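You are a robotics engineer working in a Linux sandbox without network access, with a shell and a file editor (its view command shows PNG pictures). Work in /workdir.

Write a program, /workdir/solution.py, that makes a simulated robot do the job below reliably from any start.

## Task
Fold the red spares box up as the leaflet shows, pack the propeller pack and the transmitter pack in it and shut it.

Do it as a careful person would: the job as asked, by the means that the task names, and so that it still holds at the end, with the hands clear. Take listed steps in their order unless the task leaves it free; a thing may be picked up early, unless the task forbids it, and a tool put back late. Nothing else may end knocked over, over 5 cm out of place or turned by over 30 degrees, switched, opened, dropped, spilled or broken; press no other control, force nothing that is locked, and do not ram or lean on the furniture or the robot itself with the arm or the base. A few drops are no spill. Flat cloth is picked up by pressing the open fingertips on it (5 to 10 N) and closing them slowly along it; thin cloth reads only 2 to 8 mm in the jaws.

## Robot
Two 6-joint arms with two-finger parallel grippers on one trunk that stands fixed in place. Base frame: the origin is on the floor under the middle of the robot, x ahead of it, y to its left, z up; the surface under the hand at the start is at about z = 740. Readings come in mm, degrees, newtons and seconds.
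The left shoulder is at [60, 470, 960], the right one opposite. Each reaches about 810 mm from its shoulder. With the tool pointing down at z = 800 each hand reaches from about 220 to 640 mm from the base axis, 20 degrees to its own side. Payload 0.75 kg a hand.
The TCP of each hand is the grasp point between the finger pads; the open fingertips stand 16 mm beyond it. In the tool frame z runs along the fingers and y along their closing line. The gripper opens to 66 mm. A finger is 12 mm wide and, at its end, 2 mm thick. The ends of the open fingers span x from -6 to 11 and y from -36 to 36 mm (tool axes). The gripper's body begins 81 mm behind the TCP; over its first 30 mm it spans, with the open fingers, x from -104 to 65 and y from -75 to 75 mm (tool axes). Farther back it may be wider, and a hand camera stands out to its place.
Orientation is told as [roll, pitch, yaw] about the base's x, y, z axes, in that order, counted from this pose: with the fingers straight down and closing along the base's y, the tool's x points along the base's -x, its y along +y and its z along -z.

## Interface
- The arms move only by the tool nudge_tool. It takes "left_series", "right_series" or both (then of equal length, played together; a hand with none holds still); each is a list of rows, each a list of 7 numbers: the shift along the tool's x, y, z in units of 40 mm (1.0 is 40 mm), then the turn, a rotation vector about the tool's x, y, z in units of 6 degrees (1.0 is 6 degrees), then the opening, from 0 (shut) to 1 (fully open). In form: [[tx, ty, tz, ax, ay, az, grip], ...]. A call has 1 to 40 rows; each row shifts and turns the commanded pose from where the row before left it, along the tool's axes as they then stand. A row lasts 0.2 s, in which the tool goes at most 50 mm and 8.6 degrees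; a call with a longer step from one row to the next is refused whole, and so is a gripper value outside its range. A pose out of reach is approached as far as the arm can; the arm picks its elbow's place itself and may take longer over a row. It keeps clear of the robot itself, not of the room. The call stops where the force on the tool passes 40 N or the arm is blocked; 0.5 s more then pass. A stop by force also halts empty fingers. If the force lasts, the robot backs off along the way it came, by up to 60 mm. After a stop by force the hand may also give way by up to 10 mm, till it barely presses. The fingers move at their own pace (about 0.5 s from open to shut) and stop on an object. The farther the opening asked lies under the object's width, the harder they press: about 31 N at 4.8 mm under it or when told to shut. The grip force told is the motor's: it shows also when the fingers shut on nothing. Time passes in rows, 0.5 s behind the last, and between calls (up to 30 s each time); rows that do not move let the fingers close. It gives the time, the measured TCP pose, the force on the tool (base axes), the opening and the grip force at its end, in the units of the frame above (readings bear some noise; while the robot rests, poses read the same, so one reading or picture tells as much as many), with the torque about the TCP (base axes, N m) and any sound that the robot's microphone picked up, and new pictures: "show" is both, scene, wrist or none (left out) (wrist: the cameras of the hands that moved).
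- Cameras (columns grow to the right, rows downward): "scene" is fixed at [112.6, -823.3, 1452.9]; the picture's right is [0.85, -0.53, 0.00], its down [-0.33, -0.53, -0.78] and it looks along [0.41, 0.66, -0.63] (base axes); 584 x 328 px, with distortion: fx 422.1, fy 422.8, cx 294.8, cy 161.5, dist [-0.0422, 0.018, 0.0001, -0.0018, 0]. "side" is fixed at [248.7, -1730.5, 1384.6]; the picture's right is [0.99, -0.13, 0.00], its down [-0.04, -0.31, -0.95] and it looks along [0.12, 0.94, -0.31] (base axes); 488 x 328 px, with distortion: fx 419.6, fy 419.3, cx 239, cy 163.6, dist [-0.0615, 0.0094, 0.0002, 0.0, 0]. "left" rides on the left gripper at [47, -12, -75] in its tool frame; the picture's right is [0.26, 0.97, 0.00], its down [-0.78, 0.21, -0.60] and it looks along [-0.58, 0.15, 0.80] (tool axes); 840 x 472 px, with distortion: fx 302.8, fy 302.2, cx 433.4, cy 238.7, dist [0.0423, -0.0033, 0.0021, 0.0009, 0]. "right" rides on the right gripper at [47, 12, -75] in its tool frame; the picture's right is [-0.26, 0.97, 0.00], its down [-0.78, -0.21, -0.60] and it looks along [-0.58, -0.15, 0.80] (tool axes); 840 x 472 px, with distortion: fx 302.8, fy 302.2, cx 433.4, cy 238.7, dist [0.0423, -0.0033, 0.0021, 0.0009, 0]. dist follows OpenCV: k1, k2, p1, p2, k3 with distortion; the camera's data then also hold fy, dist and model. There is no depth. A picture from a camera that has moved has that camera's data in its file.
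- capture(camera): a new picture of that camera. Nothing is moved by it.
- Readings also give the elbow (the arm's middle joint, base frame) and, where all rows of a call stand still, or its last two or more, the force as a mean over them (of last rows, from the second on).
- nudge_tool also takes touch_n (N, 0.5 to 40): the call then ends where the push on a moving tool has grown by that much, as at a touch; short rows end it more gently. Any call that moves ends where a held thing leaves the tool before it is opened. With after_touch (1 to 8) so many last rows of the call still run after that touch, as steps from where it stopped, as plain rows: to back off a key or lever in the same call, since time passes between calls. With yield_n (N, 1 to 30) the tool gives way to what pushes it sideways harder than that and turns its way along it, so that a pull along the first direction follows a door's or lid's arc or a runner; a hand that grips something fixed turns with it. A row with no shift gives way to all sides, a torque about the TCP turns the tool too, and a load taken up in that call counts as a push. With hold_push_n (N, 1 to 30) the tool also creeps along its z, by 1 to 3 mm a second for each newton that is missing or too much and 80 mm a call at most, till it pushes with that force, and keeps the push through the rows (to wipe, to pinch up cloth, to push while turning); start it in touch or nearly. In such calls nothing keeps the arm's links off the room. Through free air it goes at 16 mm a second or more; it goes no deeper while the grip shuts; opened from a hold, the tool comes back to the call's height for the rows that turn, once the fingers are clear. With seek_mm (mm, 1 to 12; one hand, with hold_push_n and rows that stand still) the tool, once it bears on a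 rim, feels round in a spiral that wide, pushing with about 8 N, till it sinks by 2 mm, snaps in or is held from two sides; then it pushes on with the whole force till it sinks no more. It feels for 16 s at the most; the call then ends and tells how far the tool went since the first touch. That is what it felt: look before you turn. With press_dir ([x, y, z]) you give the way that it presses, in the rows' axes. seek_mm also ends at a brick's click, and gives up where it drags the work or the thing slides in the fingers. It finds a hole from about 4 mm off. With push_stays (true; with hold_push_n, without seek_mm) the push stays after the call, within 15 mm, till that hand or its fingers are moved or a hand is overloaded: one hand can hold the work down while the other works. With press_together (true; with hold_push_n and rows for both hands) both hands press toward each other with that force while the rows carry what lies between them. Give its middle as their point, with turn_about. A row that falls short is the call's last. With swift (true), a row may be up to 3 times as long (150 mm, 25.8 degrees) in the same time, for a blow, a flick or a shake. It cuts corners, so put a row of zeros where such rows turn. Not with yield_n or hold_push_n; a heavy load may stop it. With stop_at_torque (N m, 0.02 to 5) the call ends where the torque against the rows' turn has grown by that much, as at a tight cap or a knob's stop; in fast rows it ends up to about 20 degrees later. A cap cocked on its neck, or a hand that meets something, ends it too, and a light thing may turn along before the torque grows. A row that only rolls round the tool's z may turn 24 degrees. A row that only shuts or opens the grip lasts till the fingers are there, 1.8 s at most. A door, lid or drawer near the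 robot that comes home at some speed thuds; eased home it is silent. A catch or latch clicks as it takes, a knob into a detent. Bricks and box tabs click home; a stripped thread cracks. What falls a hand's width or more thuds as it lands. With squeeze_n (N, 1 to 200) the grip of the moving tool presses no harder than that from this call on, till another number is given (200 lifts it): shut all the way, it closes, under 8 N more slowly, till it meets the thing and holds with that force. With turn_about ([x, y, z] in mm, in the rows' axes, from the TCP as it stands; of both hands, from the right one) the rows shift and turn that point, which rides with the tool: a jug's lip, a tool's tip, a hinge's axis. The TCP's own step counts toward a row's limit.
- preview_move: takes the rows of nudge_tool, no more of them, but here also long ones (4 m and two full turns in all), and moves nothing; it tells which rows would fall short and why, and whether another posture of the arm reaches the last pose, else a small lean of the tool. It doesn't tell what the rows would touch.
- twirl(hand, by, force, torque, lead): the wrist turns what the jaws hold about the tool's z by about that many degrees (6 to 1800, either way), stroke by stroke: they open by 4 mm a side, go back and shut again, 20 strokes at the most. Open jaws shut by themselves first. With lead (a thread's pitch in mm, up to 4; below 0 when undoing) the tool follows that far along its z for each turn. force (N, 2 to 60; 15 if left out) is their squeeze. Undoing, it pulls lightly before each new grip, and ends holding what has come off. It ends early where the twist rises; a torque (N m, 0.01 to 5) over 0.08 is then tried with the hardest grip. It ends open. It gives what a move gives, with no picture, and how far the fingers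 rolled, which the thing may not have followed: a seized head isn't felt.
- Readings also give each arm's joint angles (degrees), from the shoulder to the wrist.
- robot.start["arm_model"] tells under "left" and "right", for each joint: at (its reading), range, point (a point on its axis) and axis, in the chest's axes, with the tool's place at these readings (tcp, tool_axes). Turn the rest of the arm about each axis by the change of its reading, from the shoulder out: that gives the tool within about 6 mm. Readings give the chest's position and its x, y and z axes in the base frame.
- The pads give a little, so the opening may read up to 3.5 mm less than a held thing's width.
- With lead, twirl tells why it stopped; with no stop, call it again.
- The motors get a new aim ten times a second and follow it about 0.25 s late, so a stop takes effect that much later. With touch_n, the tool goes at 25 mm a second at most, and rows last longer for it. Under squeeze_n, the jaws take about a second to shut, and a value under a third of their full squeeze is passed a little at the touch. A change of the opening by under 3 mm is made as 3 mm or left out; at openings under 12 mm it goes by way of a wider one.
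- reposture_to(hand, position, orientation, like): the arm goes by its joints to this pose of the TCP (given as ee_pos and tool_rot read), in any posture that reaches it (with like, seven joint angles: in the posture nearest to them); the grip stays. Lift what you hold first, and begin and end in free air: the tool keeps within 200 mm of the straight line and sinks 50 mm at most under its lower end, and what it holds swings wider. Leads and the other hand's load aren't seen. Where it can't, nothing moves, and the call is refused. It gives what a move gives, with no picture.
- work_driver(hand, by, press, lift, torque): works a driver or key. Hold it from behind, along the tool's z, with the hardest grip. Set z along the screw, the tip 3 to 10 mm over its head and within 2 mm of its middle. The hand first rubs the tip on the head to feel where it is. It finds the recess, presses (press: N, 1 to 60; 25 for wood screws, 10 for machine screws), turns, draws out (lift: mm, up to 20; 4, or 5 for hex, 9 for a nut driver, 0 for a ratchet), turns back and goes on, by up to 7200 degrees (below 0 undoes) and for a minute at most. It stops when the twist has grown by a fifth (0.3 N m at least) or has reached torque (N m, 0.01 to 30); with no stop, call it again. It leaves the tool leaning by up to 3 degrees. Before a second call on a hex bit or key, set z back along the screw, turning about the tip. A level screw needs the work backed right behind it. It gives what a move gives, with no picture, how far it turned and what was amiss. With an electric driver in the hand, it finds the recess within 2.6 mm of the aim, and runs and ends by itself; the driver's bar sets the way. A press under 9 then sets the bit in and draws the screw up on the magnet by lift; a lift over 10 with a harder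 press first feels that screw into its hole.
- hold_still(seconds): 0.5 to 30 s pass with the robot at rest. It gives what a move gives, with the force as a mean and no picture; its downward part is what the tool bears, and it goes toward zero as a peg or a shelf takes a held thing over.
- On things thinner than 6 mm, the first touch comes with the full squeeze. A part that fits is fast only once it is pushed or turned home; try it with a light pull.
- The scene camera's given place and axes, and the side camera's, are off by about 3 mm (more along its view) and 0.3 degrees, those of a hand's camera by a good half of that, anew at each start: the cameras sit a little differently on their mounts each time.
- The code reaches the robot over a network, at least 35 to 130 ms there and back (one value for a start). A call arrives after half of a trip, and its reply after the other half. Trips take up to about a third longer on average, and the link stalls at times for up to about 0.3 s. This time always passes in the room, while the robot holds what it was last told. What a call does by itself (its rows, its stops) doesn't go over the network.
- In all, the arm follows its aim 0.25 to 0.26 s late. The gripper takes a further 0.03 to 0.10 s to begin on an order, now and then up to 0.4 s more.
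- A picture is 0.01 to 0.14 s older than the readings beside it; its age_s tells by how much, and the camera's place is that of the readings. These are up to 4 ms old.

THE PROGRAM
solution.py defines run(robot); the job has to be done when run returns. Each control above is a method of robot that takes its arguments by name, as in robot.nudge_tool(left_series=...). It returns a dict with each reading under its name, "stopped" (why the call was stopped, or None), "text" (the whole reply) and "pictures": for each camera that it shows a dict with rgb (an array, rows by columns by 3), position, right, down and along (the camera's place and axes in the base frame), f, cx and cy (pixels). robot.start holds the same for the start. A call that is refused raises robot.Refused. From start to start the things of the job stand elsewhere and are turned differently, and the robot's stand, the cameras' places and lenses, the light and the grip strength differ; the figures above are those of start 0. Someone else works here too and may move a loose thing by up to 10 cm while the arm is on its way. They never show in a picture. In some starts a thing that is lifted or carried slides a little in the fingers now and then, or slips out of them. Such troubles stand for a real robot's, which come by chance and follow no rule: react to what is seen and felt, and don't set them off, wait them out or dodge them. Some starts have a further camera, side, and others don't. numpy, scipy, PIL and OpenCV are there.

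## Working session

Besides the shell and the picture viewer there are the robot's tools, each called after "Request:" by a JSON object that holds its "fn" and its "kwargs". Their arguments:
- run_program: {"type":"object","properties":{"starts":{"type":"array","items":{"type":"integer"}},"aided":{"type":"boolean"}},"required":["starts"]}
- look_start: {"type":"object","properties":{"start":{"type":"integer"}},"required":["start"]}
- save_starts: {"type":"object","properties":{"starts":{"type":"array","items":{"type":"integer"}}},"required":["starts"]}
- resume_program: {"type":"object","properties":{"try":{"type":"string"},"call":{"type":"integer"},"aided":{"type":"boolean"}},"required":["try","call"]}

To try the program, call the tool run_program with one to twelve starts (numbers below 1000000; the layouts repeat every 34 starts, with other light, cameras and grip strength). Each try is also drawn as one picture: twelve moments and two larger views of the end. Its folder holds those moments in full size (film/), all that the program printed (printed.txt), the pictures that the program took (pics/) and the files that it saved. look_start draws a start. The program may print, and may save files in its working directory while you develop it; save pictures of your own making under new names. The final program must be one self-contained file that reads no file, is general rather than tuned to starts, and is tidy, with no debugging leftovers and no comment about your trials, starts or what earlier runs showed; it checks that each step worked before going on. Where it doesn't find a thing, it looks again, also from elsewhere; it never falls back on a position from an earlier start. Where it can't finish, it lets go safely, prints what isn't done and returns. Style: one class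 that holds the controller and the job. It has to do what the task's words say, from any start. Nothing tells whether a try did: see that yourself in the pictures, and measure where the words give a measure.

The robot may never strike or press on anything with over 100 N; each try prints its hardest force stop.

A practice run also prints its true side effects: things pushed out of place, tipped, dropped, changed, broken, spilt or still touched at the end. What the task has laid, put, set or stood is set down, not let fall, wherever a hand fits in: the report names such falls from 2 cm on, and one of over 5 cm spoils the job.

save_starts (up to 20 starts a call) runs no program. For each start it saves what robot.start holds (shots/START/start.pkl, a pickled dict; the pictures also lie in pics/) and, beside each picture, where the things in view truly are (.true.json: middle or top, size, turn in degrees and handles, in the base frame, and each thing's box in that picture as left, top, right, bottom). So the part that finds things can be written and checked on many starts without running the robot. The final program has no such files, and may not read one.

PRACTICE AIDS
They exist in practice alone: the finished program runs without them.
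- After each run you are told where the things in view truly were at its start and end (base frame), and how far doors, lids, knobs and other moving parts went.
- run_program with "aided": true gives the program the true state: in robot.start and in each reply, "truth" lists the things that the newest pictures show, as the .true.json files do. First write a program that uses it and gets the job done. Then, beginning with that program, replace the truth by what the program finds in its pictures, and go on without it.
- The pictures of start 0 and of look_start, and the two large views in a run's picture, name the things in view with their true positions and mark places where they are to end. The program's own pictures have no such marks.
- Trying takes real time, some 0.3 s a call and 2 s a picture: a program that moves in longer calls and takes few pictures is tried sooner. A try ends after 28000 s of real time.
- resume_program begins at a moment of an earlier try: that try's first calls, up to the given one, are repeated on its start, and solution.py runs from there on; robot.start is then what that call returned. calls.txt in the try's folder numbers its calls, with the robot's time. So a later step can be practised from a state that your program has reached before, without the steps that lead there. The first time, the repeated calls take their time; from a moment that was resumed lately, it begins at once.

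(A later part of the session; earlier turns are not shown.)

```bash
cd /workdir && cat src/e_folds.py src/f_lid.py
```

```text
    # ---- folding ----

    def crease(self, name, along):
        """For a panel of the flat part: its outward direction, its width, and its points (out from the crease, up)."""
        panel = PANELS[name]
        foot = self.world(*(panel.hinge * (1, 1, 0) + along * np.abs(panel.out[[1, 0, 2]])))
        out = self.axes() @ panel.out
        return out, ((panel.outline - panel.hinge[:2]) @ panel.out[:2]).max(), lambda r, z: foot + r * out + z * UP

    def across(self, hand, name, lean, tilt):
        """Tool axes with the fingers closing across a crease, tilted toward the panel's free edge."""
        x, y, _ = PANELS[name].out
        return self.attitude(-90 * SIGN[hand], -lean * SIGN[hand], tilt * x) if x else self.attitude(180, tilt * y)

    def pinch(self, hand, name, along, attempt, lean=0, top=28):
        """Starts a flat panel: one finger pins the card behind the crease, the other bears on the edge and tips it up."""
        arm, (out, width, point) = self.arms[hand], self.crease(name, along)
        upright, low = self.across(hand, name, lean, 0), vec(5 if lean else 0, 0, 0)
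        tilt = (-.8, -.2, -1.4)[attempt % 3]

        def outer(gap):
            return finger(upright, out, gap) + low

        def inner(gap):
            return finger(upright, -out, gap) + low

        self.approach(hand, 80, point(width + 6, 8), self.across(hand, name, lean, -5), outer(OPEN))
        self.go(hand, dict(tip=point(width + 6, -3)), dict(push=-2 * UP), step=4, rest=False)
        arm.level = arm.level - np.clip(self.local(self.tip(hand))[2], -4, 4) * UP
        for inward in 3, 8, 12:
            self.go(hand, dict(tip=point(width - inward, 0)), step=3, rest=False)
            edge = (self.tip(hand) - point(0, 0)) @ out
            if edge < width - 1.5:
                break
        self.go(hand, dict(tip=point(edge - 1, 0), R=self.across(hand, name, lean, tilt), push=-18 * UP), step=3)
        edge = (self.tip(hand) - point(0, 0)) @ out
        self.go(hand, dict(tip=point(edge, 0), at=outer(OPEN - 2), gap=width + 3), squeeze_n=10)
        self.go(hand, dict(tip=point(edge - arm.gap, CARD), at=inner(arm.gap), R=self.across(hand, name, lean, tilt + 1), gap=width + 1),
                dict(R=self.across(hand, name, lean, top)), twist=3, rest=False)
        arm.at, arm.grip = inner(arm.gap), arm.gap
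        pinned = self.goal(hand)['tip']
        self.go(hand, dict(push=-2 * UP), dict(gap=OPEN, at=inner(OPEN), push=STILL), {}, dict(tip=pinned + 12 * UP + 3 * out),
                dict(tip=point(width + 8, 45), at=outer(OPEN), R=upright), dict(tip=point(width + 8, 100)), squeeze_n=200)
        self.angles[name] = 12

    def sweep(self, name, along, top, back, stiffness, press=0, tilt=-6, held=19):
        """The right hand's outer finger takes a raised panel round to `top`, and lets it return to `back`.

        With `press` it bears on the panel there for a while, which sets the crease. The left hand holds the box.
        """
        out, width, point = self.crease(name, along)
        R, start = self.across(RIGHT, name, 20, tilt), self.angles[name]

        def at_angle(angle, load=1.0):
            radial, forward_ = out * cos(angle) + UP * sin(angle), angle + np.interp(angle, [120, 150, 180], [0, 15, 0])
            radius = width - 1 - 3 * ramp(angle, start, start + 15) - 6 * ramp(angle, 70, 100)
            tip = point(0, CARD / 2) + radius * radial + CARD / 2 * (out * sin(angle) - UP * cos(angle))
            tip[2] = max(tip[2] - 12 * (1 - ramp(angle, 70, 100)), TABLE + 3)
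            force = stiffness * ramp(angle, start - 10, 135) + ((press - stiffness) * ramp(angle, 135, top) if press else 0)
            gap = 60 - 30 * ramp(angle, 40, 90)
            return dict(tip=tip, R=R, gap=gap, at=finger(R, out, gap), push=load * force * (UP * cos(forward_) - out * sin(forward_)))

        def follow(waypoints):
            self.move({RIGHT: waypoints, LEFT: [dict(push=-held * UP - w['push'] * (1, 1, 0)) for w in waypoints]}, step=8)

        first = at_angle(start, 0)
        self.approach(RIGHT, 70, first['tip'] + (9 + 14 * ramp(start, 20, 60)) * out, R, first['at'], first['gap'])
        follow([at_angle(angle) for angle in np.linspace(start, top, int((top - start) / 7) + 2)])
        if press:
            last = at_angle(top)
            for _ in range(3):
                short = (self.tip(RIGHT) - last['tip'])[2]
                if short < 1.5:
                    break
                last['push'] = last['push'] - .6 * min(short, 5) * UP
                follow([last])
            self.call('hold_still', seconds=6)
        last = at_angle(back, 0)
        follow([at_angle(angle, .4 * (angle > 130)) for angle in np.linspace(top, back, 8)[1:]]
               + [dict(last, tip=last['tip'] + 8 * out + 45 * UP)])
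        self.angles[name] = top * (.59 if press else .48)

    def fold_side(self, side):
        """Creases a side until it stands by itself."""
        name, s, top = side + ' side', 1 if side == 'near' else -1, 152
        self.unsure = {name: (-3, 120), side + ' front ear': (-60, 15), side + ' back ear': (-60, 15)}
        self.carry(self.working_x(side, -130), -80)
        for attempt in range(9):
            self.look(RIGHT, (-10 * s, 95, -90, -12, 0), (95 * s, 70, -90, -20, -5 * s))
            angle = self.angles[name]
            if angle >= 85:
                return
            if angle < 9:
                self.pinch(RIGHT, name, 50, attempt, lean=8)
                continue
            self.withdraw(RIGHT, 110)
            self.hold(LEFT, -55)
            if angle < 40:
                self.sweep(name, 48, 105, 60, 4.5)
            else:
                self.sweep(name, 48, top, 88, 4.5, press=12)
                self.angles.update({f'{side} {end} ear': -24 for end in ('front', 'back')})
                top = min(top + 4, 160)
            self.withdraw(LEFT)
        raise Setback(f'the {name} does not stay up')

    def bend_ear(self, hand, side, name, top):
        """Grips an ear and swings it in, well past square, so that it stays square."""
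        sx, sy = 1 if side == 'near' else -1, SIGN[hand]

        def at_angle(angle, x=86.5):
            return dict(tip=self.world(sx * (x - 46 * sin(angle)), sy * (78.2 + 46 * cos(angle)), 33),
                        R=self.attitude(sx * sy * (90 + angle)))

        start = float(np.clip(self.angles[name], -25, 90))
        self.approach(hand, 70, gap=60, **at_angle(start, 86.5 + 45 / np.tan(np.radians(np.clip(self.angles[side + ' side'], 60, 100)))))
        self.go(hand, dict(gap=0), {}, {}, at_angle(start))
        if self.arms[hand].gap > .8:
            self.go(hand, *map(at_angle, np.linspace(start, top, int((top - start) / 7) + 2)), step=10, twist=7)
            self.call('hold_still', seconds=6)
            self.go(hand, *map(at_angle, np.linspace(top, 85, 9)), twist=7, rest=False)
            self.angles[name] = 86
        self.go(hand, dict(gap=24), {}, dict(tip=self.goal(hand)['tip'] + 70 * UP))

    def fold_ears(self, hand):
        """Folds in the two ears at a hand's end of the box, while the other hand holds it."""
        end, other, s = ('front', RIGHT, -1) if hand == LEFT else ('back', LEFT, 1)
        names, tops = {side: f'{side} {end} ear' for side in ('far', 'near')}, dict.fromkeys(('far', 'near'), 150.5 - 1.5 * s)
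        self.unsure = dict.fromkeys(names.values(), (-60, 120))
        self.carry(370, -20)
        self.withdraw(other)
        for _ in range(4):
            self.look(hand, *[(x, 80 * s, -90 * s, -12 * s, 0) for x in (-45, 45)])
            open_sides = [side for side, name in names.items() if self.angles[name] < 82]
            if not open_sides:
                self.withdraw(hand)
                return
            self.withdraw(hand)
            self.hold(other, -122 * s, lean=36, force=14)
            for side in open_sides:
                self.bend_ear(hand, side, names[side], tops[side])
                tops[side] = min(tops[side] + 4, 160)
            self.withdraw(other)
        raise Setback(f'the {end} ears do not stay in')

    def roll_over(self, path):
        """Takes the left hand's inner finger along (Y from the front crease, Z, lean, gap, push along Y, push up)."""
        waypoints = []
        for y, z, lean, gap, forth, up in path:
            R = self.attitude(180, lean)
            waypoints.append(dict(tip=self.world(0, y - 81.5, z), R=R, gap=gap, at=finger(R, self.axes()[:, 1], gap),
                                  push=self.axes() @ vec(0, forth, up)))
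        self.go(LEFT, *waypoints, step=7, twist=3, rest=False)

    def raise_front(self):
        """With the box held, a finger under the inner wall's edge raises the front wall and bends the inner wall over."""
        self.withdraw(LEFT)
        self.hold(RIGHT, 38, lean=24, force=16, gap=8)
        self.approach(LEFT, 60, self.world(0, -199, 4), self.attitude(180, 45), gap=0)
        self.roll_over([(-106, 3, 45, 0, 0, 0), (-98, 17, 45, 0, 0, 0), (-80, 34, 45, 0, 1, 1), (-61, 50, 45, 0, 1, 1),
                        (-42, 70, 45, 0, 1, 1), (-22, 86, 42, 0, 1, 0), (0, 94, 36, 0, 1, 0), (18, 88, 30, 20, 1, -1),
                        (29, 77, 24, 44, 1, -2), (33, 66, 18, 46, 0, -3)])
        self.go(RIGHT, dict(push=STILL), dict(tip=self.world(0, 50, 70)), dict(tip=self.world(0, 170, 120)))

    def clamp_front(self):
        """Takes the inner wall down, squeezes it against the front wall and leans it until its tabs click home."""
        self.roll_over([(35, 56, 12, 44, 0, -4), (36, 46, 6, 41, 0, -4), (35, 34, 0, 39, 0, -4), (31, 23, -3, 35, 0, -4),
                        (26, 21, -4, 30, 0, -2), (20, 21, -4, 23, 0, 0), (14, 22, -4, 17, 0, 0), (9, 22, -4, 11, 0, 0),
                        (5, 22, -3, 0, 0, 0)])
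        for squeeze in 200, 12, 200:
            self.set_gap(LEFT, 0, squeeze_n=squeeze)
        for lean in -8, -13, -18, -22:
            if self.heard.count('click') < 2:
                self.go(LEFT, dict(R=self.attitude(180, lean)), twist=2)
        self.set_gap(LEFT, 50)
        self.rise(LEFT)
        self.angles.update({'front wall': 90, 'wall top': 79, 'inner wall': 100})
        self.angles.update(dict.fromkeys(('far side', 'near side', 'far front ear', 'near front ear'), 90))

    def fold_front(self):
        """Folds the front wall up, and the wall's top and the inner wall over the ears, until both tabs have clicked."""
        self.unsure = {'front wall': (-3, 100), 'wall top': (-3, 100), 'inner wall': (-3, 115)}
        self.carry(375, -85)
        self.withdraw(RIGHT)
        for attempt in range(9):
            y = -130 if self.angles['front wall'] < 45 else -70
            self.look(LEFT, (0, y, 90, 12, 0), (30, y + 20, 180, 15 - (y + 130) * .4, -20))
            wall, top, inner = (self.angles[name] for name in self.unsure)
            if wall > 75 and top + inner > 150:
                if self.heard.count('click') >= 2:
                    return
                self.approach(LEFT, 50, self.world(0, -70, 75), self.attitude(180, 15), gap=46)
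                self.clamp_front()
            elif wall + top + inner < 7:
                self.pinch(LEFT, 'inner wall', 0, attempt, top=42)
            else:
                self.raise_front()
                self.clamp_front()
        raise Setback('the front wall does not lock')

    def fold_wing(self, side):
        """Creases a wing of the lid until it stands square by itself."""
        name, s, top = side + ' wing', 1 if side == 'near' else -1, 156
        self.unsure = {name: (-3, 120)}
        self.carry(self.working_x(side, -170), 50)
        for attempt in range(9):
            self.look(RIGHT, (0, 260, -90, -8, 0), (95 * s, 240, -90, -18, -5 * s))
            angle = self.angles[name]
            if angle >= 89:
                return
            if angle < 9:
                self.pinch(RIGHT, name, 228, attempt, lean=8)
                continue
            self.withdraw(RIGHT, 300)
            self.hold(LEFT, 152, force=16)
            if angle < 40:
                self.sweep(name, 235, 105, 60, 5)
            else:
                self.sweep(name, 235, top, 90, 5, press=6)
                top = min(top + 4, 164)
            self.withdraw(LEFT, 60)
        raise Setback(f'the {name} does not stay up')

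    def fold_flap(self):
        """Creases the flap only so far that it will spring against the front wall and keep the lid shut."""
        self.unsure = {'flap': (-3, 90)}
        self.carry(385, 50)
        for attempt in range(7):
            self.look(RIGHT, (0, 290, -90, -8, 0), (30, 270, 180, -5, -20))
            if self.angles['flap'] >= 42:
                return
            if self.angles['flap'] < 9:
                self.pinch(RIGHT, 'flap', 0, attempt)
                continue
            self.withdraw(RIGHT, 320)
            self.hold(LEFT, 152, force=16)
            self.sweep('flap', 0, 105, 60, 5, tilt=-20)
            self.withdraw(LEFT, 60)
        raise Setback('the flap does not stay up')

    # ---- the back wall and the lid ----

    def on_lid(self, wall, lid, r, depth=2.0, x=0.0):
        """The point r along the lid and `depth` out from its middle plane, for angles of the back wall and the lid."""
        both = wall + lid
        return self.world(x, 81.5 + 51 * cos(wall) + r * cos(both) + depth * sin(both),
                          CARD / 2 + 51 * sin(wall) + r * sin(both) - depth * cos(both))

    def hold_rim(self):
        """The left hand holds the box down by the top of its front wall."""
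        self.approach(LEFT, 55, self.world(0, -78.5, 62), self.attitude(180, 48), gap=0)
        self.go(LEFT, dict(tip=self.world(0, -78.5, 54)), dict(push=-16 * UP), step=4)

    def leave_rim(self):
        self.go(LEFT, dict(push=STILL), dict(tip=self.world(0, -112, 62)), dict(tip=self.world(0, -135, 130), R=self.attitude(180, 35)), step=12)

    def lift_lid(self):
        """Lifts the lid off the table by its near wing, so that a finger can get under it."""
        def at_share(share):
            return dict(tip=self.on_lid(60 * share, 12 * share, 83, -18, 80), R=self.attitude(-90, 40 * share - 15))

        self.approach(RIGHT, 80, gap=40, **at_share(0))
        self.set_gap(RIGHT, 0, squeeze_n=15)
        if self.arms[RIGHT].gap > .8:
            self.go(RIGHT, *map(at_share, (.25, .5, .75, 1)), step=10, twist=4)
            self.call('hold_still', seconds=4)
            self.go(RIGHT, at_share(.8), at_share(.6), rest=False)
            self.angles['back wall'] = 21
        self.go(RIGHT, dict(gap=30), {}, {}, dict(tip=self.goal(RIGHT)['tip'] + self.axes() @ vec(0, -10, 70)), squeeze_n=200)

    def raise_lid(self, gap):
        """The right hand gets under the lid's edge and pushes it up until the back wall stands square."""
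        wall, lid = self.angles['back wall'], self.angles['lid']
        R, under = self.attitude(180, -55), self.axes() @ vec(0, -cos(59), -sin(59)) * 40
        self.travel(RIGHT, self.world(0, 350, 230), self.attitude(180, -35), gap=0)
        self.go(RIGHT, dict(tip=self.on_lid(wall, lid, 153) + under + 45 * self.axes()[:, 1] + 15 * UP, R=R),
                dict(tip=self.on_lid(wall, lid, 153) + under + 22 * self.axes()[:, 1]), free=True)
        shares = np.linspace(0, 1, 4)
        self.go(RIGHT, *[dict(tip=self.on_lid(wall + (50 - wall) * t, lid + (4 - lid) * t, 153) + under) for t in shares],
                dict(tip=self.on_lid(65, 8, 110)), self.behind_lid(80, 10, 80, -55, gap / 3), self.behind_lid(90, 15, 61, -54, gap), step=10)

    def behind_lid(self, wall, lid, r, lean, gap=OPEN):
        """The waypoint at which the right hand's upper finger bears on the outside of the lid."""
        R = self.attitude(180, lean)
        return dict(tip=self.on_lid(wall, lid, r), R=R, gap=gap, at=finger(R, -self.axes()[:, 1], gap))

    def look_at_lid(self):
        self.withdraw(RIGHT, 340)
        self.look(LEFT, (0, 0, 90, 25, 0), (40, 40, 180, 20, -25))

    def fold_back(self):
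        """Creases the back wall; it springs back to a slant, which leaves the box open for the packs."""
        self.unsure = {'back wall': (-3, 90), 'lid': (-6, 30)}
        for _ in range(6):
            self.look_at_lid()
            if self.angles['back wall'] >= 33:
                return
            self.hold_rim()
            if self.angles['back wall'] + self.angles['lid'] < 13:
                self.lift_lid()
            else:
                self.raise_lid(0)
                self.call('hold_still', seconds=6)
                self.go(RIGHT, dict(tip=self.on_lid(70, 10, 90)), dict(tip=self.on_lid(50, 4, 120)), dict(tip=self.world(0, 300, 150)), step=10)
                self.angles.update({'back wall': 42, 'lid': 0})
            self.leave_rim()
        raise Setback('the back wall does not stay up')

    def round_corner(self, ajar, flap, reach, depth=CARD / 2, force=0.0):
        """Waypoints at which the left hand spans the lid's front corner, one finger on the lid and one on the flap.

        The lid is `ajar` degrees from shut, the flap is bent by `flap`, and the finger is `reach` down the flap.
        """
        slope, back = flap - ajar, self.axes()[:, 1]
        upper = self.on_lid(90, 90 - ajar, 128)
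        lower = self.on_lid(90, 90 - ajar, 153.1, 0) + self.axes() @ vec(0, -reach * cos(slope) - depth * sin(slope),
                                                                         -reach * sin(slope) + depth * cos(slope))
        span = (upper - lower) @ self.axes()
        R, gap = self.attitude(180, np.degrees(np.arctan2(span[2], span[1]))), min(np.linalg.norm(span), OPEN)
        return {LEFT: [dict(tip=upper, R=R, gap=gap, at=finger(R, back, gap), push=force * back)], RIGHT: [dict(push=-force * back)]}

    def shut(self):
        """Brings the lid over, bends the flap in behind the front wall and presses the lid down."""
        self.unsure = {'back wall': (20, 95), 'lid': (-6, 100)}
        self.look_at_lid()
        self.hold_rim()
        self.raise_lid(OPEN)
        self.go(RIGHT, *[self.behind_lid(90, lid, 60, lean) for lid, lean in ((30, -50), (45, -45), (55, -40), (62, -35))], step=8)
        self.leave_rim()
        self.go(LEFT, dict(tip=self.world(0, -110, 175), R=self.attitude(180, 15), gap=OPEN), *self.round_corner(42, 55, 40, 8)[LEFT], step=12)
        for stage in ((30, 55, 38, 6), (24, 56, 34), (24, 75, 32, 1.4, 1), (24, 95, 32, 1.4, 1.7), (23, 115, 32, 1.4, 2.5),
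                      (14, 110, 28, 1.4, 2.5), (13, 85, 24), (12, 50, 24)):
            self.move(self.round_corner(*stage), step=5)
        R = self.attitude(180, 10)
        for ajar, force in (12, 0), (5, 0), (-.5, 2):
            self.go(LEFT, dict(tip=self.on_lid(90, 90 - ajar, 130), R=R, gap=OPEN, at=finger(R, self.axes()[:, 1], OPEN), push=-force * UP), step=6)
        self.call('hold_still', seconds=6)
        self.go(RIGHT, dict(tip=self.goal(RIGHT)['tip'] + self.axes() @ vec(0, 15, 40)), dict(tip=self.world(0, 150, 150)), step=10)
        self.go(LEFT, dict(tip=self.world(0, -50, 110), push=STILL), step=10)
        self.angles.update({'back wall': 90, 'lid': 91, 'flap': 88})
        self.withdraw(RIGHT, 300)
        self.look(LEFT, (0, -40, 90, 25, 0), (60, -20, 180, 15, -30))
```

```bash
cd /workdir && cat src/c_see.py src/d_carry.py
```

```text
    # ---- seeing ----

    def camera(self, view, errors):
        """Where a view's camera was, given the errors of its arm."""
        p, R = forward(view.hand, view.q + errors[:6])[:2]
        return p + R @ (view.mount[0] + errors[6:9]), R @ turn(errors[9:]) @ view.mount[1]

    def settle(self, views):
        """Puts the views' cameras where the present calibration has them."""
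        for view in views:
            view.p, view.R = self.camera(view, self.errors[view.hand])

    def snapshot(self, hand):
        """A picture of a hand's camera, free of distortion, with its pose and its layers.

        Layers: pale (1 for grey, low for red), red, bright (white or blue like a pack), white, and clear
        (the distance in pixels to the nearest one that a hand hides).
        """
        picture, arm = self.call('capture', camera=hand)['pictures'][hand], self.arms[hand]
        p, R = arm.read
        view = SimpleNamespace(hand=hand, q=arm.q.copy(), focal=vec(picture['f'], picture['fy']),
                               centre=vec(picture['cx'], picture['cy']),
                               mount=((picture['position'] - p) @ R, R.T @ np.column_stack([picture[k] for k in ('right', 'down', 'along')])))
        self.settle([view])
        height, width = picture['rgb'].shape[:2]
        lens = np.array([[view.focal[0], 0, view.centre[0]], [0, view.focal[1], view.centre[1]], [0, 0, 1]])
        maps = cv2.initUndistortRectifyMap(lens, np.asarray(picture['dist'], float), None, lens, (width, height), cv2.CV_32FC1)
        rgb = cv2.GaussianBlur(cv2.remap(np.float32(picture['rgb']), *maps, cv2.INTER_LINEAR), (0, 0), .6)

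        rows, columns = np.mgrid[2:height:4, 2:width:4]
        rays, covered = rays_of(view, np.column_stack([columns.ravel(), rows.ravel()])), {}
        for other in HANDS:
            p, R = self.pose(other)
            solids = hand_solids(self.arms[other].gap)[:2 if other == hand else None]
            hit = np.any([np.isfinite(pierce(solid, (view.p - p) @ R, rays @ R)[0]) for solid in solids], axis=0)
            covered[other == hand] = cv2.resize(np.uint8(hit).reshape(rows.shape), (width, height)) > 0
        framed = (np.abs(maps[0] - width / 2) < width / 2 - 3) & (np.abs(maps[1] - height / 2) < height / 2 - 3)
        framed[[0, -1]] = framed[:, [0, -1]] = False
        least, most = rgb.min(axis=2), rgb.max(axis=2)
        grey = rgb[framed & ~covered[True] & (least > .72 * most) & (most > 45) & (most < 165)]
        table = np.median(grey, axis=0) if len(grey) > 500 else vec(95, 95, 95)
        dark = cv2.morphologyEx(np.uint8(covered[True] & (most < .72 * table.max())), cv2.MORPH_CLOSE, np.ones((31, 31)))
        shown = framed & ~covered[False] & (cv2.dilate(dark, np.ones((7, 7))) == 0)
        view.clear = cv2.distanceTransform(np.uint8(shown), cv2.DIST_L2, 3)

        red, green, blue = np.moveaxis(rgb / np.float32(table), 2, 0)
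        view.pale = np.minimum((green + blue + .06) / (2 * red + .06), 1)
        view.red = np.float32((view.pale < .68) & (red > .7))
        view.white = np.float32((np.minimum(red, blue) > 1.7) & (view.pale > .82))
        view.bright = np.zeros_like(view.white)
        patches = np.uint8((view.white > 0) | (blue > 1.35) & (blue > 1.3 * red))
        cv2.drawContours(view.bright, cv2.findContours(patches, cv2.RETR_EXTERNAL, cv2.CHAIN_APPROX_SIMPLE)[0], -1, 1, cv2.FILLED)
        return view

    def view_from(self, hand, tip, R):
        self.travel(hand, tip, R)
        return self.snapshot(hand)

    def overview(self, hands, across):
        """Pictures of the work area from high above; `across` shifts the viewpoints."""
        return [self.view_from(hand, vec(370 + 1.5 * tilt, across + (190 if hand == LEFT else -290), TABLE + 320), tool_axes(0, 0, tilt))
                for hand in hands for tilt in (-22, -2, 18)]

    def spot_box(self, views, reach, turns, centre=None):
        """A rough place of the box, from where the views show red."""
        return register(views, 'red', footprint(STILL, self.angles), CARD, self.place[:2] if centre is None else centre,
                        reach, self.place[2] + turns, 5, 25)

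    def learn(self, view):
        """Learns the joint offsets, the camera's seat and the place of the flat blank from one picture of it."""
        self.settle([view])
        place = self.spot_box([view], 130, np.arange(-21, 22, 3))[1]
        fit = fit_box([view], place, self.angles, np.zeros(3 + len(CREASES)), (40, 5), (28, 20, 12, 6, 4, 4))
        if not fit.sound:
            return False
        slack = np.diag(np.square([.5] * 3 + [.12] * 3))
        weigh = np.linalg.cholesky(np.linalg.inv(np.linalg.inv(fit.certainty) + slack)).T
        known = np.concatenate([self.errors[LEFT], self.errors[RIGHT], self.place])

        def misfit(x, trust):
            p, R = self.camera(view, x[:12] if view.hand == LEFT else x[12:24])
            Q = about(2, place[2] - x[26])
            error = np.r_[Q @ (p - vec(*x[24:26], 0)) + vec(*place[:2], 0) - view.p, turn_of(Q @ R @ view.R.T)]
            return np.r_[weigh @ error, trust @ (x - known)]

        for moved in 0, 1e4:
            trust = np.linalg.cholesky(np.linalg.inv(self.doubt + np.diag([0] * 24 + [moved] * 3))).T
            solution = least_squares(misfit, known, args=(trust,))
            if solution.cost < 25:
                self.errors, self.place = {LEFT: solution.x[:12], RIGHT: solution.x[12:24]}, solution.x[24:]
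                self.doubt = np.linalg.inv(solution.jac.T @ solution.jac)
                return True
        return False

    def calibrate(self, count):
        """Looks at the flat blank in some postures of the work, since the arms' readings are some degrees off."""
        self.doubt[24:, 24:] += 1e4 * np.eye(3)
        postures = [(0, 130, 170, 90, 15, 0), (-50, 20, 190, 0, 5, -10), (0, 0, 130, 0, 42, 0), (60, 60, 150, 160, 15, 8),
                    (0, 110, 130, 90, 30, 0), (0, -60, 150, -80, 35, 0), (70, 40, 130, 10, 15, 20), (-30, 80, 110, 45, 5, -8)]
        for hand, other in (LEFT, RIGHT), (RIGHT, LEFT):
            self.stand_by(other)
            s, learnt = SIGN[hand], 0
            for x, y, z, facing, lean, tilt in postures:
                middle = self.world(0, 70, 0)
                tip, R = vec(max(middle[0], 360) + x, middle[1] - s * y, TABLE + z), tool_axes(s * facing, s * lean, tilt)
                learnt += self.learn(self.view_from(hand, tip, R))
                if learnt == count:
                    break
            if learnt < 3:
                raise Setback(f'the {hand} camera does not make out the blank')

    def survey(self):
        """Finds the blank and the leaflet, and calibrates both arms."""
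        self.go_home()
        for across in 0, -110, 110:
            views = self.overview(HANDS, across)
            score, place = self.spot_box(views, (250, 550), np.arange(0, 360, 4), vec(400, -100))
            if score > .3:
                break
        else:
            raise Setback('the blank is nowhere to be seen')
        self.place = place
        for view in sorted(views, key=lambda v: -(v.red * (v.clear > 0)).sum()):
            self.learn(view)
        self.calibrate(3)
        self.settle(views)
        for name in PACKS:
            self.spot_pack(name, views)
        self.map_obstacles(views)

    def map_obstacles(self, views):
        """Notes what is white on the far part of the table, packs aside: the foot of the leaflet's stand."""
        corner, cell = vec(470, -700), 4
        white = from_above(views, 'white', corner, (90, 260), cell, 0)[0] > .45
        rows, columns = np.nonzero(cv2.morphologyEx(np.uint8(white), cv2.MORPH_OPEN, np.ones((2, 2))))
        self.obstacles = corner + cell * np.column_stack([columns, rows])
        for name, place in self.packs.items():
            offsets = np.abs(placed(self.obstacles - place[:2], vec(0, 0, -place[2])))
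            self.obstacles = self.obstacles[(offsets > np.array(PACKS[name]) / 2 + 25).any(axis=1)]

    def room(self, y, width):
        """Up to which x the table is free, within `width` of y."""
        return self.obstacles[np.abs(self.obstacles[:, 1] - y) < width, 0].min(initial=750)

    def spot_pack(self, name, views, near=None, floor=0.0):
        """Finds a pack that lies flat on a floor, anywhere or near a point; False if the views don't show it."""
        shape, top = [rectangle(PACKS[name])], floor + PACK_HEIGHT
        centre, reach = (vec(450, 0), (300, 450)) if near is None else (near, 130)
        score, place = register(views, 'bright', shape, top, centre, reach, np.arange(0, 180, 6), 3, 9)
        score, place = register(views, 'bright', shape, top, place[:2], 8, place[2] + np.arange(-6, 7), 1, 7)
        if score > .68:
            self.packs[name] = place
        return score > .68

    def track(self, views):
        """Updates the box's place and the creases being worked from pictures; False if they don't fit."""
        place = self.place
        for search in False, True:
            self.settle(views)
            if search:
                place = self.spot_box(views, 130, np.arange(-48, 49, 3))[1]
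            give = [6 if name in self.unsure else 1.2 for name in CREASES]
            fit = fit_box(views, place, self.angles, [12, 12, 4] + give, (.3, .05), (28, 16, 8))
            for _ in range(2):
                before = {name: fit.angles[name] if name in self.unsure else angle for name, angle in self.angles.items()}
                angles = dict(before)
                for name, (low, high) in self.unsure.items():
                    angles[name] = likeliest_angle(views, fit.place, angles, name, np.arange(low, high + 1, 3.0))
                fit = fit_box(views, fit.place, angles, [6, 6, 2] + give, (.8, .08), (8, 4, 4))
                if all(abs(angles[name] - before[name]) < 8 for name in angles):
                    break
            if fit.sound:
                self.place = fit.place
                self.angles.update({name: fit.angles[name] for name in self.unsure})
                return True
        return False

    def look(self, hand, *stations):
        """Tracks the box with the fingers pointing at (X, Y) as (facing, lean, tilt), from farther off if need be."""
        for distance in 190, 270:
            views, frame = [], about(2, 180)
            for x, y, *attitude in stations:
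                R = tool_axes(*attitude, frame=frame)
                views.append(self.view_from(hand, vec(*self.place[:2], TABLE) + frame @ vec(x, y, 0) - distance * R[:, 2], R))
            if self.track(views):
                return
        raise Setback('the box is not where or as it should be')

    # ---- moving the box ----

    def press(self, hand, point, R, force, gap):
        """Sets the fingertips on the card at a point and presses it onto the table."""
        self.approach(hand, 80, point + 12 * UP, R, TIP + vec(5, 0, 0), gap)
        self.go(hand, dict(tip=point + 2 * UP), dict(push=-force * UP), step=5)

    def hold(self, hand, y, lean=35, force=19, gap=50):
        """Holds the box down on its middle line."""
        self.press(hand, self.world(0, y, 0), self.attitude(-90 * SIGN[hand], -lean * SIGN[hand]), force, gap)

    def withdraw(self, hand, y=200):
        """Lifts a hand off the box and takes it back toward its own end."""
        s = SIGN[hand]
        self.rise(hand)
        self.travel(hand, vec(self.place[0], self.place[1] - s * y, TABLE + 140), tool_axes(90 * s, 20 * s))

    def furthest(self, y, heading):
        """The largest x at which the box, so placed, stays clear of the leaflet's stand."""
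        return min(self.room(b, 60) - a for a, b in np.vstack(footprint(vec(0, y, heading), self.angles))) - 15

    def slide(self, target):
        """Slides the box with the right hand."""
        shift = vec(*(target - self.place[:2]), 0)
        shift *= 1 + min(.08, 5 / np.linalg.norm(shift))
        self.press(RIGHT, self.world(0, 35, 0), tool_axes(90, 20), 10, OPEN)
        self.go(RIGHT, dict(push=4 * unit(shift) - 10 * UP), dict(tip=self.goal(RIGHT)['tip'] + shift), dict(push=-10 * UP), step=10)
        self.place = vec(*target, self.place[2])
        self.rise(RIGHT)

    def swing(self, angle):
        """Turns the box with a fingertip of each hand, drawing it back where it would meet the leaflet."""
        path = [self.place]
        for heading in self.place[2] + np.linspace(0, angle, 9)[1:]:
            path.append(vec(min(path[-1][0], self.furthest(self.place[1], heading + angle / 8)), self.place[1], heading))
        frames, tracks = panel_frames(self.place, self.angles), {}
        for name in 'base', 'inner wall', 'lid', *[name for name in PANELS if 'ear' in name]:
            middle = PANELS[name].outline.mean(axis=0)
            if frames[name][0][2, 2] > cos(6):
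                tracks[name] = np.array([vec(*placed(middle, place), TABLE) for place in path])
        self.withdraw(RIGHT, 260)
        plans = {}
        for hand in HANDS:
            s = SIGN[hand]
            track = min(tracks.values(), key=lambda track: (s * track[:, 1]).max() + 2 * max(280 - track[:, 0].min(), 0))
            leans = [tool_axes(90 * s, lean * s) for lean in (15, 28, 40)]
            self.press(hand, track[0], min(leans, key=lambda R: sum(np.linalg.norm(shortfall(hand, p, R)) for p in track)), 10, 0)
            plans[hand] = [dict(tip=b + 2 * UP, push=3 * unit(b - a + 1e-6) - 10 * UP) for a, b in zip(track, track[1:])]
            plans[hand].append(dict(push=-10 * UP))
        self.move(plans, step=8)
        self.place = path[-1]
        self.rise(*HANDS)
        self.withdraw(LEFT, 310)

    def carry(self, x, y):
        """Brings the box to a place, with its lid to the right."""
        self.rise(*HANDS)
        self.travel(LEFT, vec(370, max(y, self.place[1]) + 270, TABLE + 150), tool_axes(-90, -15))
        for _ in range(12):
            self.look(RIGHT, (0, 95, -90, -12, 0))
            angle = (405 - self.place[2]) % 360 - 225
            straight = abs(angle) < 5
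            target = vec(min(x if straight else self.place[0], self.furthest(y, self.place[2])), y)
            if (np.abs(target - self.place[:2]) > ((8, 18) if straight else 50)).any():
                self.slide(target)
            elif not straight:
                self.swing(np.clip(angle, -45, 45))
            else:
                return
        raise Setback('the box does not follow the hands')

    def working_x(self, side, y):
        """Where the box leaves the hand room at its near or far edge, between the trunk and the leaflet."""
        foot = self.room(y, 200)
        return min(385, foot - 170) if side == 'far' else float(np.clip(foot - 165, 396, 440))
```

```bash
cd /workdir && cat src/g_packs.py src/h_job.py; cat b.sh l.sh; cat dev/tail.py; cat /tmp/s2.py
```

```text
    # ---- the packs ----

    def outline(self, name, place=None):
        """Points round the edge of a pack."""
        corners = placed(rectangle(PACKS[name]), self.packs[name] if place is None else place)
        return np.vstack([np.linspace(a, b, 12) for a, b in zip(corners, np.roll(corners, 1, axis=0))])

    def along_pack(self, tip, heading, like=0.0):
        """Upright tool axes along a heading, the way round that leaves the left wrist's last joint nearest to `like`."""
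        def awkwardness(R):
            roll = inverse(LEFT, tip - R @ TIP, R)[5]
            return abs(roll - like) + 999 * (abs(roll) > 160)

        return min((tool_axes(heading + half) for half in (0, 180)), key=awkwardness)

    def find_pack(self, name, floor=0.0):
        """Looks at a pack closely, and all over the table if it is not where it was."""
        for across in 0, -110, 110:
            if name in self.packs:
                spot = vec(*self.packs[name][:2], TABLE)
                attitudes = tool_axes(-90, -8), self.along_pack(spot, self.packs[name][2])
                views = [self.view_from(LEFT, spot - 190 * R[:, 2] + 15 * R[:, 0], R) for R in attitudes]
                if self.spot_pack(name, views, spot[:2], floor):
                    return
                del self.packs[name]
            self.spot_pack(name, self.overview([LEFT], across))
        raise Setback(f'the {name} is nowhere to be seen')

    def drag_pack(self, name):
        """Draws a pack toward the left shoulder with the fingertips."""
        spot = vec(*self.packs[name][:2], TABLE + PACK_HEIGHT)
        out = (spot - shoulder(LEFT)) * (1, 1, 0)
        shift = -unit(out) * max(np.linalg.norm(out) - 520, 60)
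        frame = about(2, np.degrees(np.arctan2(out[1], out[0])))
        R = min((tool_axes(0, 0, tilt, frame) for tilt in (15, 25, 35, 42, 48)), key=lambda R: np.linalg.norm(shortfall(LEFT, spot, R)))
        self.press(LEFT, spot, R, 5, 20)
        self.go(LEFT, dict(push=2 * unit(shift) - 5 * UP), dict(tip=self.goal(LEFT)['tip'] + shift, R=tool_axes(0, 0, 10, frame)),
                dict(push=-5 * UP), step=10, twist=3)
        self.packs[name] = self.packs[name] + shift
        self.rise(LEFT)

    def take_pack(self, name):
        """Grips a pack across its middle, drawing it within reach first if need be; gives the tool's axes."""
        for _ in range(6):
            self.find_pack(name)
            spot = vec(*self.packs[name][:2], TABLE + 5)
            R = self.along_pack(spot, self.packs[name][2])
            if shortfall(LEFT, spot, R).any() or spot[0] > self.room(spot[1], 100) - 70:
                self.drag_pack(name)
                continue
            self.approach(LEFT, 70, spot + 28 * UP, R)
            self.go(LEFT, dict(tip=spot), step=8)
            self.set_gap(LEFT, 0, 7, squeeze_n=20)
            if abs(self.arms[LEFT].gap - PACKS[name][1] + 1) < 5:
                return R
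            self.set_gap(LEFT, OPEN, squeeze_n=200)
            self.rise(LEFT)
        raise Setback(f'the {name} cannot be gripped')

    def move_pack(self, name, place, floor, height):
        """Takes a pack, carries it at a height and sets it down on a floor; if that goes wrong it puts the pack back."""
        R = self.take_pack(name)
        origin, spot = self.goal(LEFT)['tip'], vec(*place[:2], TABLE + floor + 5)
        try:
            self.go(LEFT, dict(tip=origin + height * UP), step=12)
            self.travel(LEFT, spot + height * UP, self.along_pack(spot, place[2], self.arms[LEFT].aim[5]), 0, 20)
            self.go(LEFT, dict(tip=spot + 8 * UP), step=10)
            self.go(LEFT, dict(tip=spot - UP), step=3)
        except Setback:
            if self.arms[LEFT].gap > PACKS[name][1] - 6:
                self.rise(LEFT, height=130)
                self.jump(LEFT, origin + 125 * UP, R)
                self.go(LEFT, dict(tip=origin), step=10)
            raise
        self.packs[name] = place
        self.set_gap(LEFT, PACKS[name][1] + 9, squeeze_n=200)
        self.rise(LEFT)

    def clear_table(self):
        """Lays the packs to the left of where the folding goes on."""
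        self.stand_by(RIGHT)
        for _ in range(6):
            astray = [name for name in PACKS if name not in self.packs or self.outline(name)[:, 1].min() < 245]
            if not astray:
                return
            for name in PACKS.keys() - self.packs.keys():
                self.find_pack(name)
            name = min(astray, key=lambda name: np.linalg.norm(self.packs[name][:2] - shoulder(LEFT)[:2]))
            others = self.outline(next(other for other in PACKS if other != name))

            def merit(place):
                gap = np.linalg.norm(self.outline(name, place)[:, None] - others, axis=2).min()
                return min(gap, 45) + .1 * abs(place[0] - 445) - .03 * abs(place[0] - self.packs[name][0])

            self.move_pack(name, max((vec(x, 290, 0) for x in np.linspace(305, 565, 14)
                                      if abs(x - 435) <= 132 - PACKS[name][0] / 2), key=merit), 0, 26)
            self.find_pack(name)
        raise Setback('the packs stay in the way')

    def pack(self, name, y):
        """Lays a pack in the box, across it at y."""
        for _ in range(4):
            self.look_at_lid()
            self.move_pack(name, vec(*self.world(0, y, 0)[:2], self.place[2]), CARD, 68)
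            self.find_pack(name, CARD)
            if (np.abs([self.local(vec(*point, 0))[:2] for point in self.outline(name)]) < (82, 74)).all():
                return
        raise Setback(f'the {name} does not lie in the box')

    # ---- the job ----

    def go_home(self):
        for hand in HANDS:
            self.jump(hand, vec(340, -SIGN[hand] * 270, TABLE + 300), tool_axes(0))

    def let_go(self):
        """Opens the fingers a little and takes both hands straight up, then apart."""
        for action in ([partial(self.set_gap, hand, min(self.arms[hand].gap + 12, OPEN), squeeze_n=200) for hand in HANDS]
                       + [partial(self.rise, hand, height=200) for hand in HANDS] + [self.go_home]):
            try:
                action()
            except Setback as setback:
                print(f'While letting go: {setback}')

    def prepare(self):
        """Lays the blank where both hands reach it, and calibrates the arms there."""
        self.carry(self.working_x('far', -130), -80)
        self.calibrate(8)

    def steps(self):
        """The job in the leaflet's order."""
        return [('find the blank', self.survey),
                ('lay the packs aside', self.clear_table),
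                ('bring the blank within reach', self.prepare),
                ('fold the far side', partial(self.fold_side, 'far')),
                ('fold the near side', partial(self.fold_side, 'near')),
                ('fold the back ears', partial(self.fold_ears, RIGHT)),
                ('fold the front ears', partial(self.fold_ears, LEFT)),
                ('fold and lock the front wall', self.fold_front),
                ('fold the far wing', partial(self.fold_wing, 'far')),
                ('fold the near wing', partial(self.fold_wing, 'near')),
                ('fold the flap', self.fold_flap),
                ('fold the back wall', self.fold_back),
                ('pack the propeller pack', partial(self.pack, 'propeller pack', -24)),
                ('pack the transmitter pack', partial(self.pack, 'transmitter pack', 36)),
                ('shut the lid', self.shut)]

    def persist(self, text, step):
        """Does a step, letting go and beginning it again after a setback; False if it keeps failing."""
        for _ in range(4):
            try:
                step()
                return True
            except Setback as setback:
                print(f'Setback in "{text}": {setback}')
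                self.let_go()
        return False

    def run(self):
        steps = self.steps()
        for done, (text, step) in enumerate(steps):
            if not self.persist(text, step):
                print('Not done: ' + ', '.join(text for text, _ in steps[done:]) + '.')
                return
        self.let_go()
        print('The box is folded, packed and shut.')


def run(robot):
    BoxPacker(robot).run()
#!/bin/bash
# b.sh [script.py]: builds solution.py; with a script, the dev harness is appended
cd /workdir; cat src/[a-z]_*.py > solution.py; cp solution.py dev/prog.py
if [ -n "$1" ]; then cat dev/tail.py >> solution.py; cp solution.py dev/progdev.py; cat $1 >> solution.py; fi
python3 -m py_compile solution.py
#!/bin/bash
# l.sh run [pattern] : condensed logs
for d in /workdir/runs/$1*; do echo "#### $(basename $d)"; grep -v "^ learn" $d/o.txt | python3 /workdir/dev/cond.py "$2"; done


# ======== dev harness ========
import sys, pickle, glob, time, traceback
from scipy.spatial import cKDTree
np.set_printoptions(suppress=True, precision=1, linewidth=220)
TRUE = {'right side':'near side','left side':'far side','right front ear':'near front ear','left front ear':'far front ear','right back ear':'near back ear','left back ear':'far back ear','right lid wing':'near wing','left lid wing':'far wing','lid flap':'flap'}
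SH = {n:''.join(w[0] for w in n.split()) if n not in ('lid','flap','far wing') else {'far wing':'fwi'}.get(n,n) for n in CREASES}
def _box(x,y,z,d=6):
    g=[np.linspace(a,b,max(2,int(abs(b-a)/d)+1)) for a,b in (x,y,z)]; P=np.stack(np.meshgrid(*g,indexing='ij'),-1); m=np.ones(P.shape[:3],bool); m[1:-1,1:-1,1:-1]=False
    return P[m]
_BODY={h:np.vstack([_box((-22,22),(-76,76),(-70,-82)),_box((-32,28),(-76,76),(-82,-100)),_box((-35,20),(-20,20),(-100,-125)),_box((-100,-60),(-27,27),(-88,-128)),_box((-60,-35),(-15,15),(-105,-122)),
      _box((20,62),(SIGN[h]*2,SIGN[h]*22),(-67,-86)),_box((-35,32),(-33,33),(-125,-225))]) for h in HANDS}
_F={}
def cloud(h,q,g):
    p,R,ax,pt=forward(h,q); g=int(round(g))
    if g not in _F:
        out=[]
        for z in np.arange(16.8,-70,-4):
            f=lambda v:np.interp(-z,[-16.8,35,50,70],v); x0,x1,y0,y1=f([-2.8,-23,-28,-20]),f([7.3,22,28,20]),f([0,4,5,6]),f([1.3,24,27,27])
            for s in (1,-1): out.append(_box((x0,x1),(s*(g/2+y0),s*(g/2+y1)),(z,z),4))
        _F[g]=np.unique(np.vstack(out),axis=0)
    d=unit(pt[3]-pt[2]); a=unit(np.cross(d,UP)); b=np.cross(d,a)
    fore=np.array([pt[2]+d*t+(a*cos(w)+b*sin(w))*(38 if t>200 else 30) for t in range(0,301,10) for w in range(0,360,30)])
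    return np.vstack([p+_F[g]@R.T,p+_BODY[h]@R.T,fore])
LAST=[None]; _fit=fit_box
def fit_box(*a):
    LAST[0]=_fit(*a); return LAST[0]
class Dev(BoxPacker):
    def __init__(s,robot):
        s.T={}; s.n=0; s.views=[]; s.t0=time.process_time(); sys.stdout=s.out=open('o.txt','w',buffering=1); super().__init__(robot)
    def read(s,r):
        super().read(r); s.fresh=set()
        for t in r.get('truth',[]):
            n=t['name'].replace('red spares ','').replace('box ',''); n=TRUE.get(n,n); s.T[n]=t; s.fresh.add(n)
        for k in r:
            if 'reach' in k or k=='heard': print('   !',s.n,k[:22],str(r[k])[:110])
        if r.get('stopped'): print('   ! STOP',s.n,r['stopped'][:110],[f.name for f in traceback.extract_stack()[-9:-4]])
    def call(s,control,**a):
        s.n+=1; r=super().call(control,**a)
        if control!='capture':
            for h in HANDS:
                if np.linalg.norm(r.get(h+'_contact_force',0))>33: print(f'   ! {s.n} F{h[0]}',vec(*r[h+'_contact_force']),[f.name for f in traceback.extract_stack()[-6:-3]])
            c={h:cloud(h,A.q+s.errors[h][:6],A.gap) for h,A in s.arms.items()}
            d=cKDTree(c[LEFT]).query(c[RIGHT],distance_upper_bound=60)[0].min()
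            if d<8: print(f'   ! {s.n} HH{d:.0f}',[f.name for f in traceback.extract_stack()[-7:-3]])
        return r
    def true_place(s):
        b=s.T['box']; return vec(*b['centre'][:2],b['yaw'])
    def ang(s,n): return s.T.get(n,{}).get('now',np.nan)
    def err(s):
        if 'box' not in s.T: return ''
        e=s.place-s.true_place(); e[2]=wrap(e[2]); return f'e{e}'+(f" t{s.T['box']['tilt']}" if s.T['box'].get('tilt') else '')
    def snapshot(s,hand):
        v=super().snapshot(hand); v.n=s.n; v.rgb=s.reply['pictures'][hand]['rgb']
        s.views.append(dict(n=s.n,hand=hand,reply={k:x for k,x in s.reply.items() if k not in ('pictures','text')},pic={k:x for k,x in s.reply['pictures'][hand].items() if k!='rgb'},
                            errors=dict(s.errors),place=s.place.copy(),angles=dict(s.angles),T=dict(s.T),arms={h:(A.q.copy(),A.gap) for h,A in s.arms.items()}))
        return v
    def learn(s,view):
        ok=super().learn(view)
        if s.verbose or not ok: print(' learn',view.n,view.hand[0],ok,s.errors[view.hand][:9],s.err())
        return ok
    verbose=False
    def track(s,views):
        ranges=dict(s.unsure)
        s.views[-1]['track']=([v.n for v in views],ranges); ok=super().track(views); names=set(ranges)
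        print(' see',views[-1].n,views[-1].hand[0],'' if ok else 'FAILED',f'{LAST[0].agree.sum()}/{len(LAST[0].agree)}',s.place,s.err(),' '.join(f'{SH[n]}={s.angles[n]:.0f}/{s.ang(n):.0f}' for n in CREASES if n in names or n in s.fresh and abs(s.angles[n]-s.ang(n))>4))
        return ok
    def spot_pack(s,name,views,*a,**k):
        ok=super().spot_pack(name,views,*a,**k); t=s.T.get(name); e=''
        if ok and t: e=s.packs[name]-vec(*t['centre'][:2],t['yaw']); e[2]=wrap(e[2],180)
        print(' pack',views[-1].n,name[:4],s.packs[name] if ok else 'NOT FOUND',e); return ok
    def jump(s,hand,tip,R):
        if s.n>3: print('   jump',s.n,hand,[f.name for f in traceback.extract_stack()[-5:-1]])
        super().jump(hand,tip,R)
    def pinch(s,hand,name,*a,**k):
        super().pinch(hand,name,*a,**k); print(f' pinch {s.n} level {s.arms[hand].level[2]:.1f}')
    def mark(s,name):
        pickle.dump({k:v for k,v in vars(s).items() if k not in ('robot','out','views','reply','t0')},open(f'cp_{name}.pkl','wb')); print(f'== {name} at call {s.n} t={s.reply.get("t")} cpu={time.process_time()-s.t0:.0f}')
    def load(s,run,name):
        vars(s).update(pickle.load(open(glob.glob(f'/workdir/runs/{run}*/cp_{name}.pkl')[0],'rb')))
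    def save(s): pickle.dump(s.views,open('views.pkl','wb'))
def whole(s,first=0):
    for k,(text,step) in enumerate(s.steps()):
        if k<first: continue
        if not s.persist(text,step): break
        s.mark(str(k))
def run(robot):
    s=Dev(robot)
    try: script(s)
    except Setback as e: print('SETBACK',s.n,e)
    except Exception: traceback.print_exc(file=sys.stdout)
    s.save()
def probe(s,hand,name,along,lean,t0,P=20,S=10,pre=3):
    self=s; s.place=s.true_place()+s.bias
    out, width, point = self.crease(name, along)
    upright, low = self.across(hand, name, lean, 0), vec(5 if lean else 0, 0, 0)
    outer=lambda gap: finger(upright, out, gap) + low
    self.approach(hand, 30, point(width + 7, 7), self.across(hand, name, lean, -5), outer(OPEN))
    self.go(hand, dict(tip=point(width + 7, -2)), dict(push=-pre*UP), step=4, rest=False)
    level = self.local(self.tip(hand))[2]; p0=s.true_place()
    self.go(hand, dict(tip=point(width - 3, level)), step=3, rest=False); z1=self.local(self.tip(hand))[2]
    self.go(hand, dict(R=self.across(hand, name, lean, t0), push=-P * UP), step=3); z2=self.local(self.tip(hand))[2]; p1=s.true_place(); F=np.linalg.norm(s.reply[hand+'_contact_force'])
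    tilt=np.degrees(np.arcsin(s.pose(hand)[1][:,1]@UP*np.sign(s.pose(hand)[1][:,1]@out)))
    edge = (self.tip(hand) - point(0, 0)) @ out
    self.go(hand, dict(tip=point(edge, level), at=outer(OPEN - 2), gap=width + 3), squeeze_n=S); p2=s.true_place()
    print(f' {name[:6]} t0={t0} z {level:.1f} {z1:.1f} {z2:.1f} tilt {tilt:.1f} F{F:.0f} edge {edge-width:.1f} push {(p1-p0)[:2]@out[:2]:.0f} {(p2-p1)[:2]@out[:2]:.0f} gap {s.arms[hand].gap}/{s.reply[hand+"_grip_force"]} a{s.ang(name)}')
    s.arms[hand].grip=s.arms[hand].gap
    self.go(hand, dict(push=STILL), dict(tip=point(width+5,10),gap=66), dict(tip=point(width+5,40)), squeeze_n=200)
def script(s):
    for h in HANDS: s.jump(h,vec(340,-SIGN[h]*250,TABLE+300),tool_axes(0))
    s.survey(); s.stand_by(RIGHT); s.clear_table()
    s.carry(s.working_x('far',-130),-80); s.mark('carried')
    s.calibrate(8); print(s.errors[LEFT][:9],s.errors[RIGHT][:9],s.err()); s.mark('cal')
    s.bias=s.place-s.true_place()
    for side in 'far','near':
        s.carry(s.working_x(side,-130),-80)
        for t0 in (-2.4,-1.7,-1,-.2,.6):
            probe(s,RIGHT,side+' side',50,8,t0)
        s.place=s.true_place()+s.bias
    s.carry(375,-80); s.withdraw(RIGHT)
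    for t0 in (-2.4,-1.7,-1,-.2,.6): probe(s,LEFT,'inner wall',0,0,t0,P=18,S=9)
```

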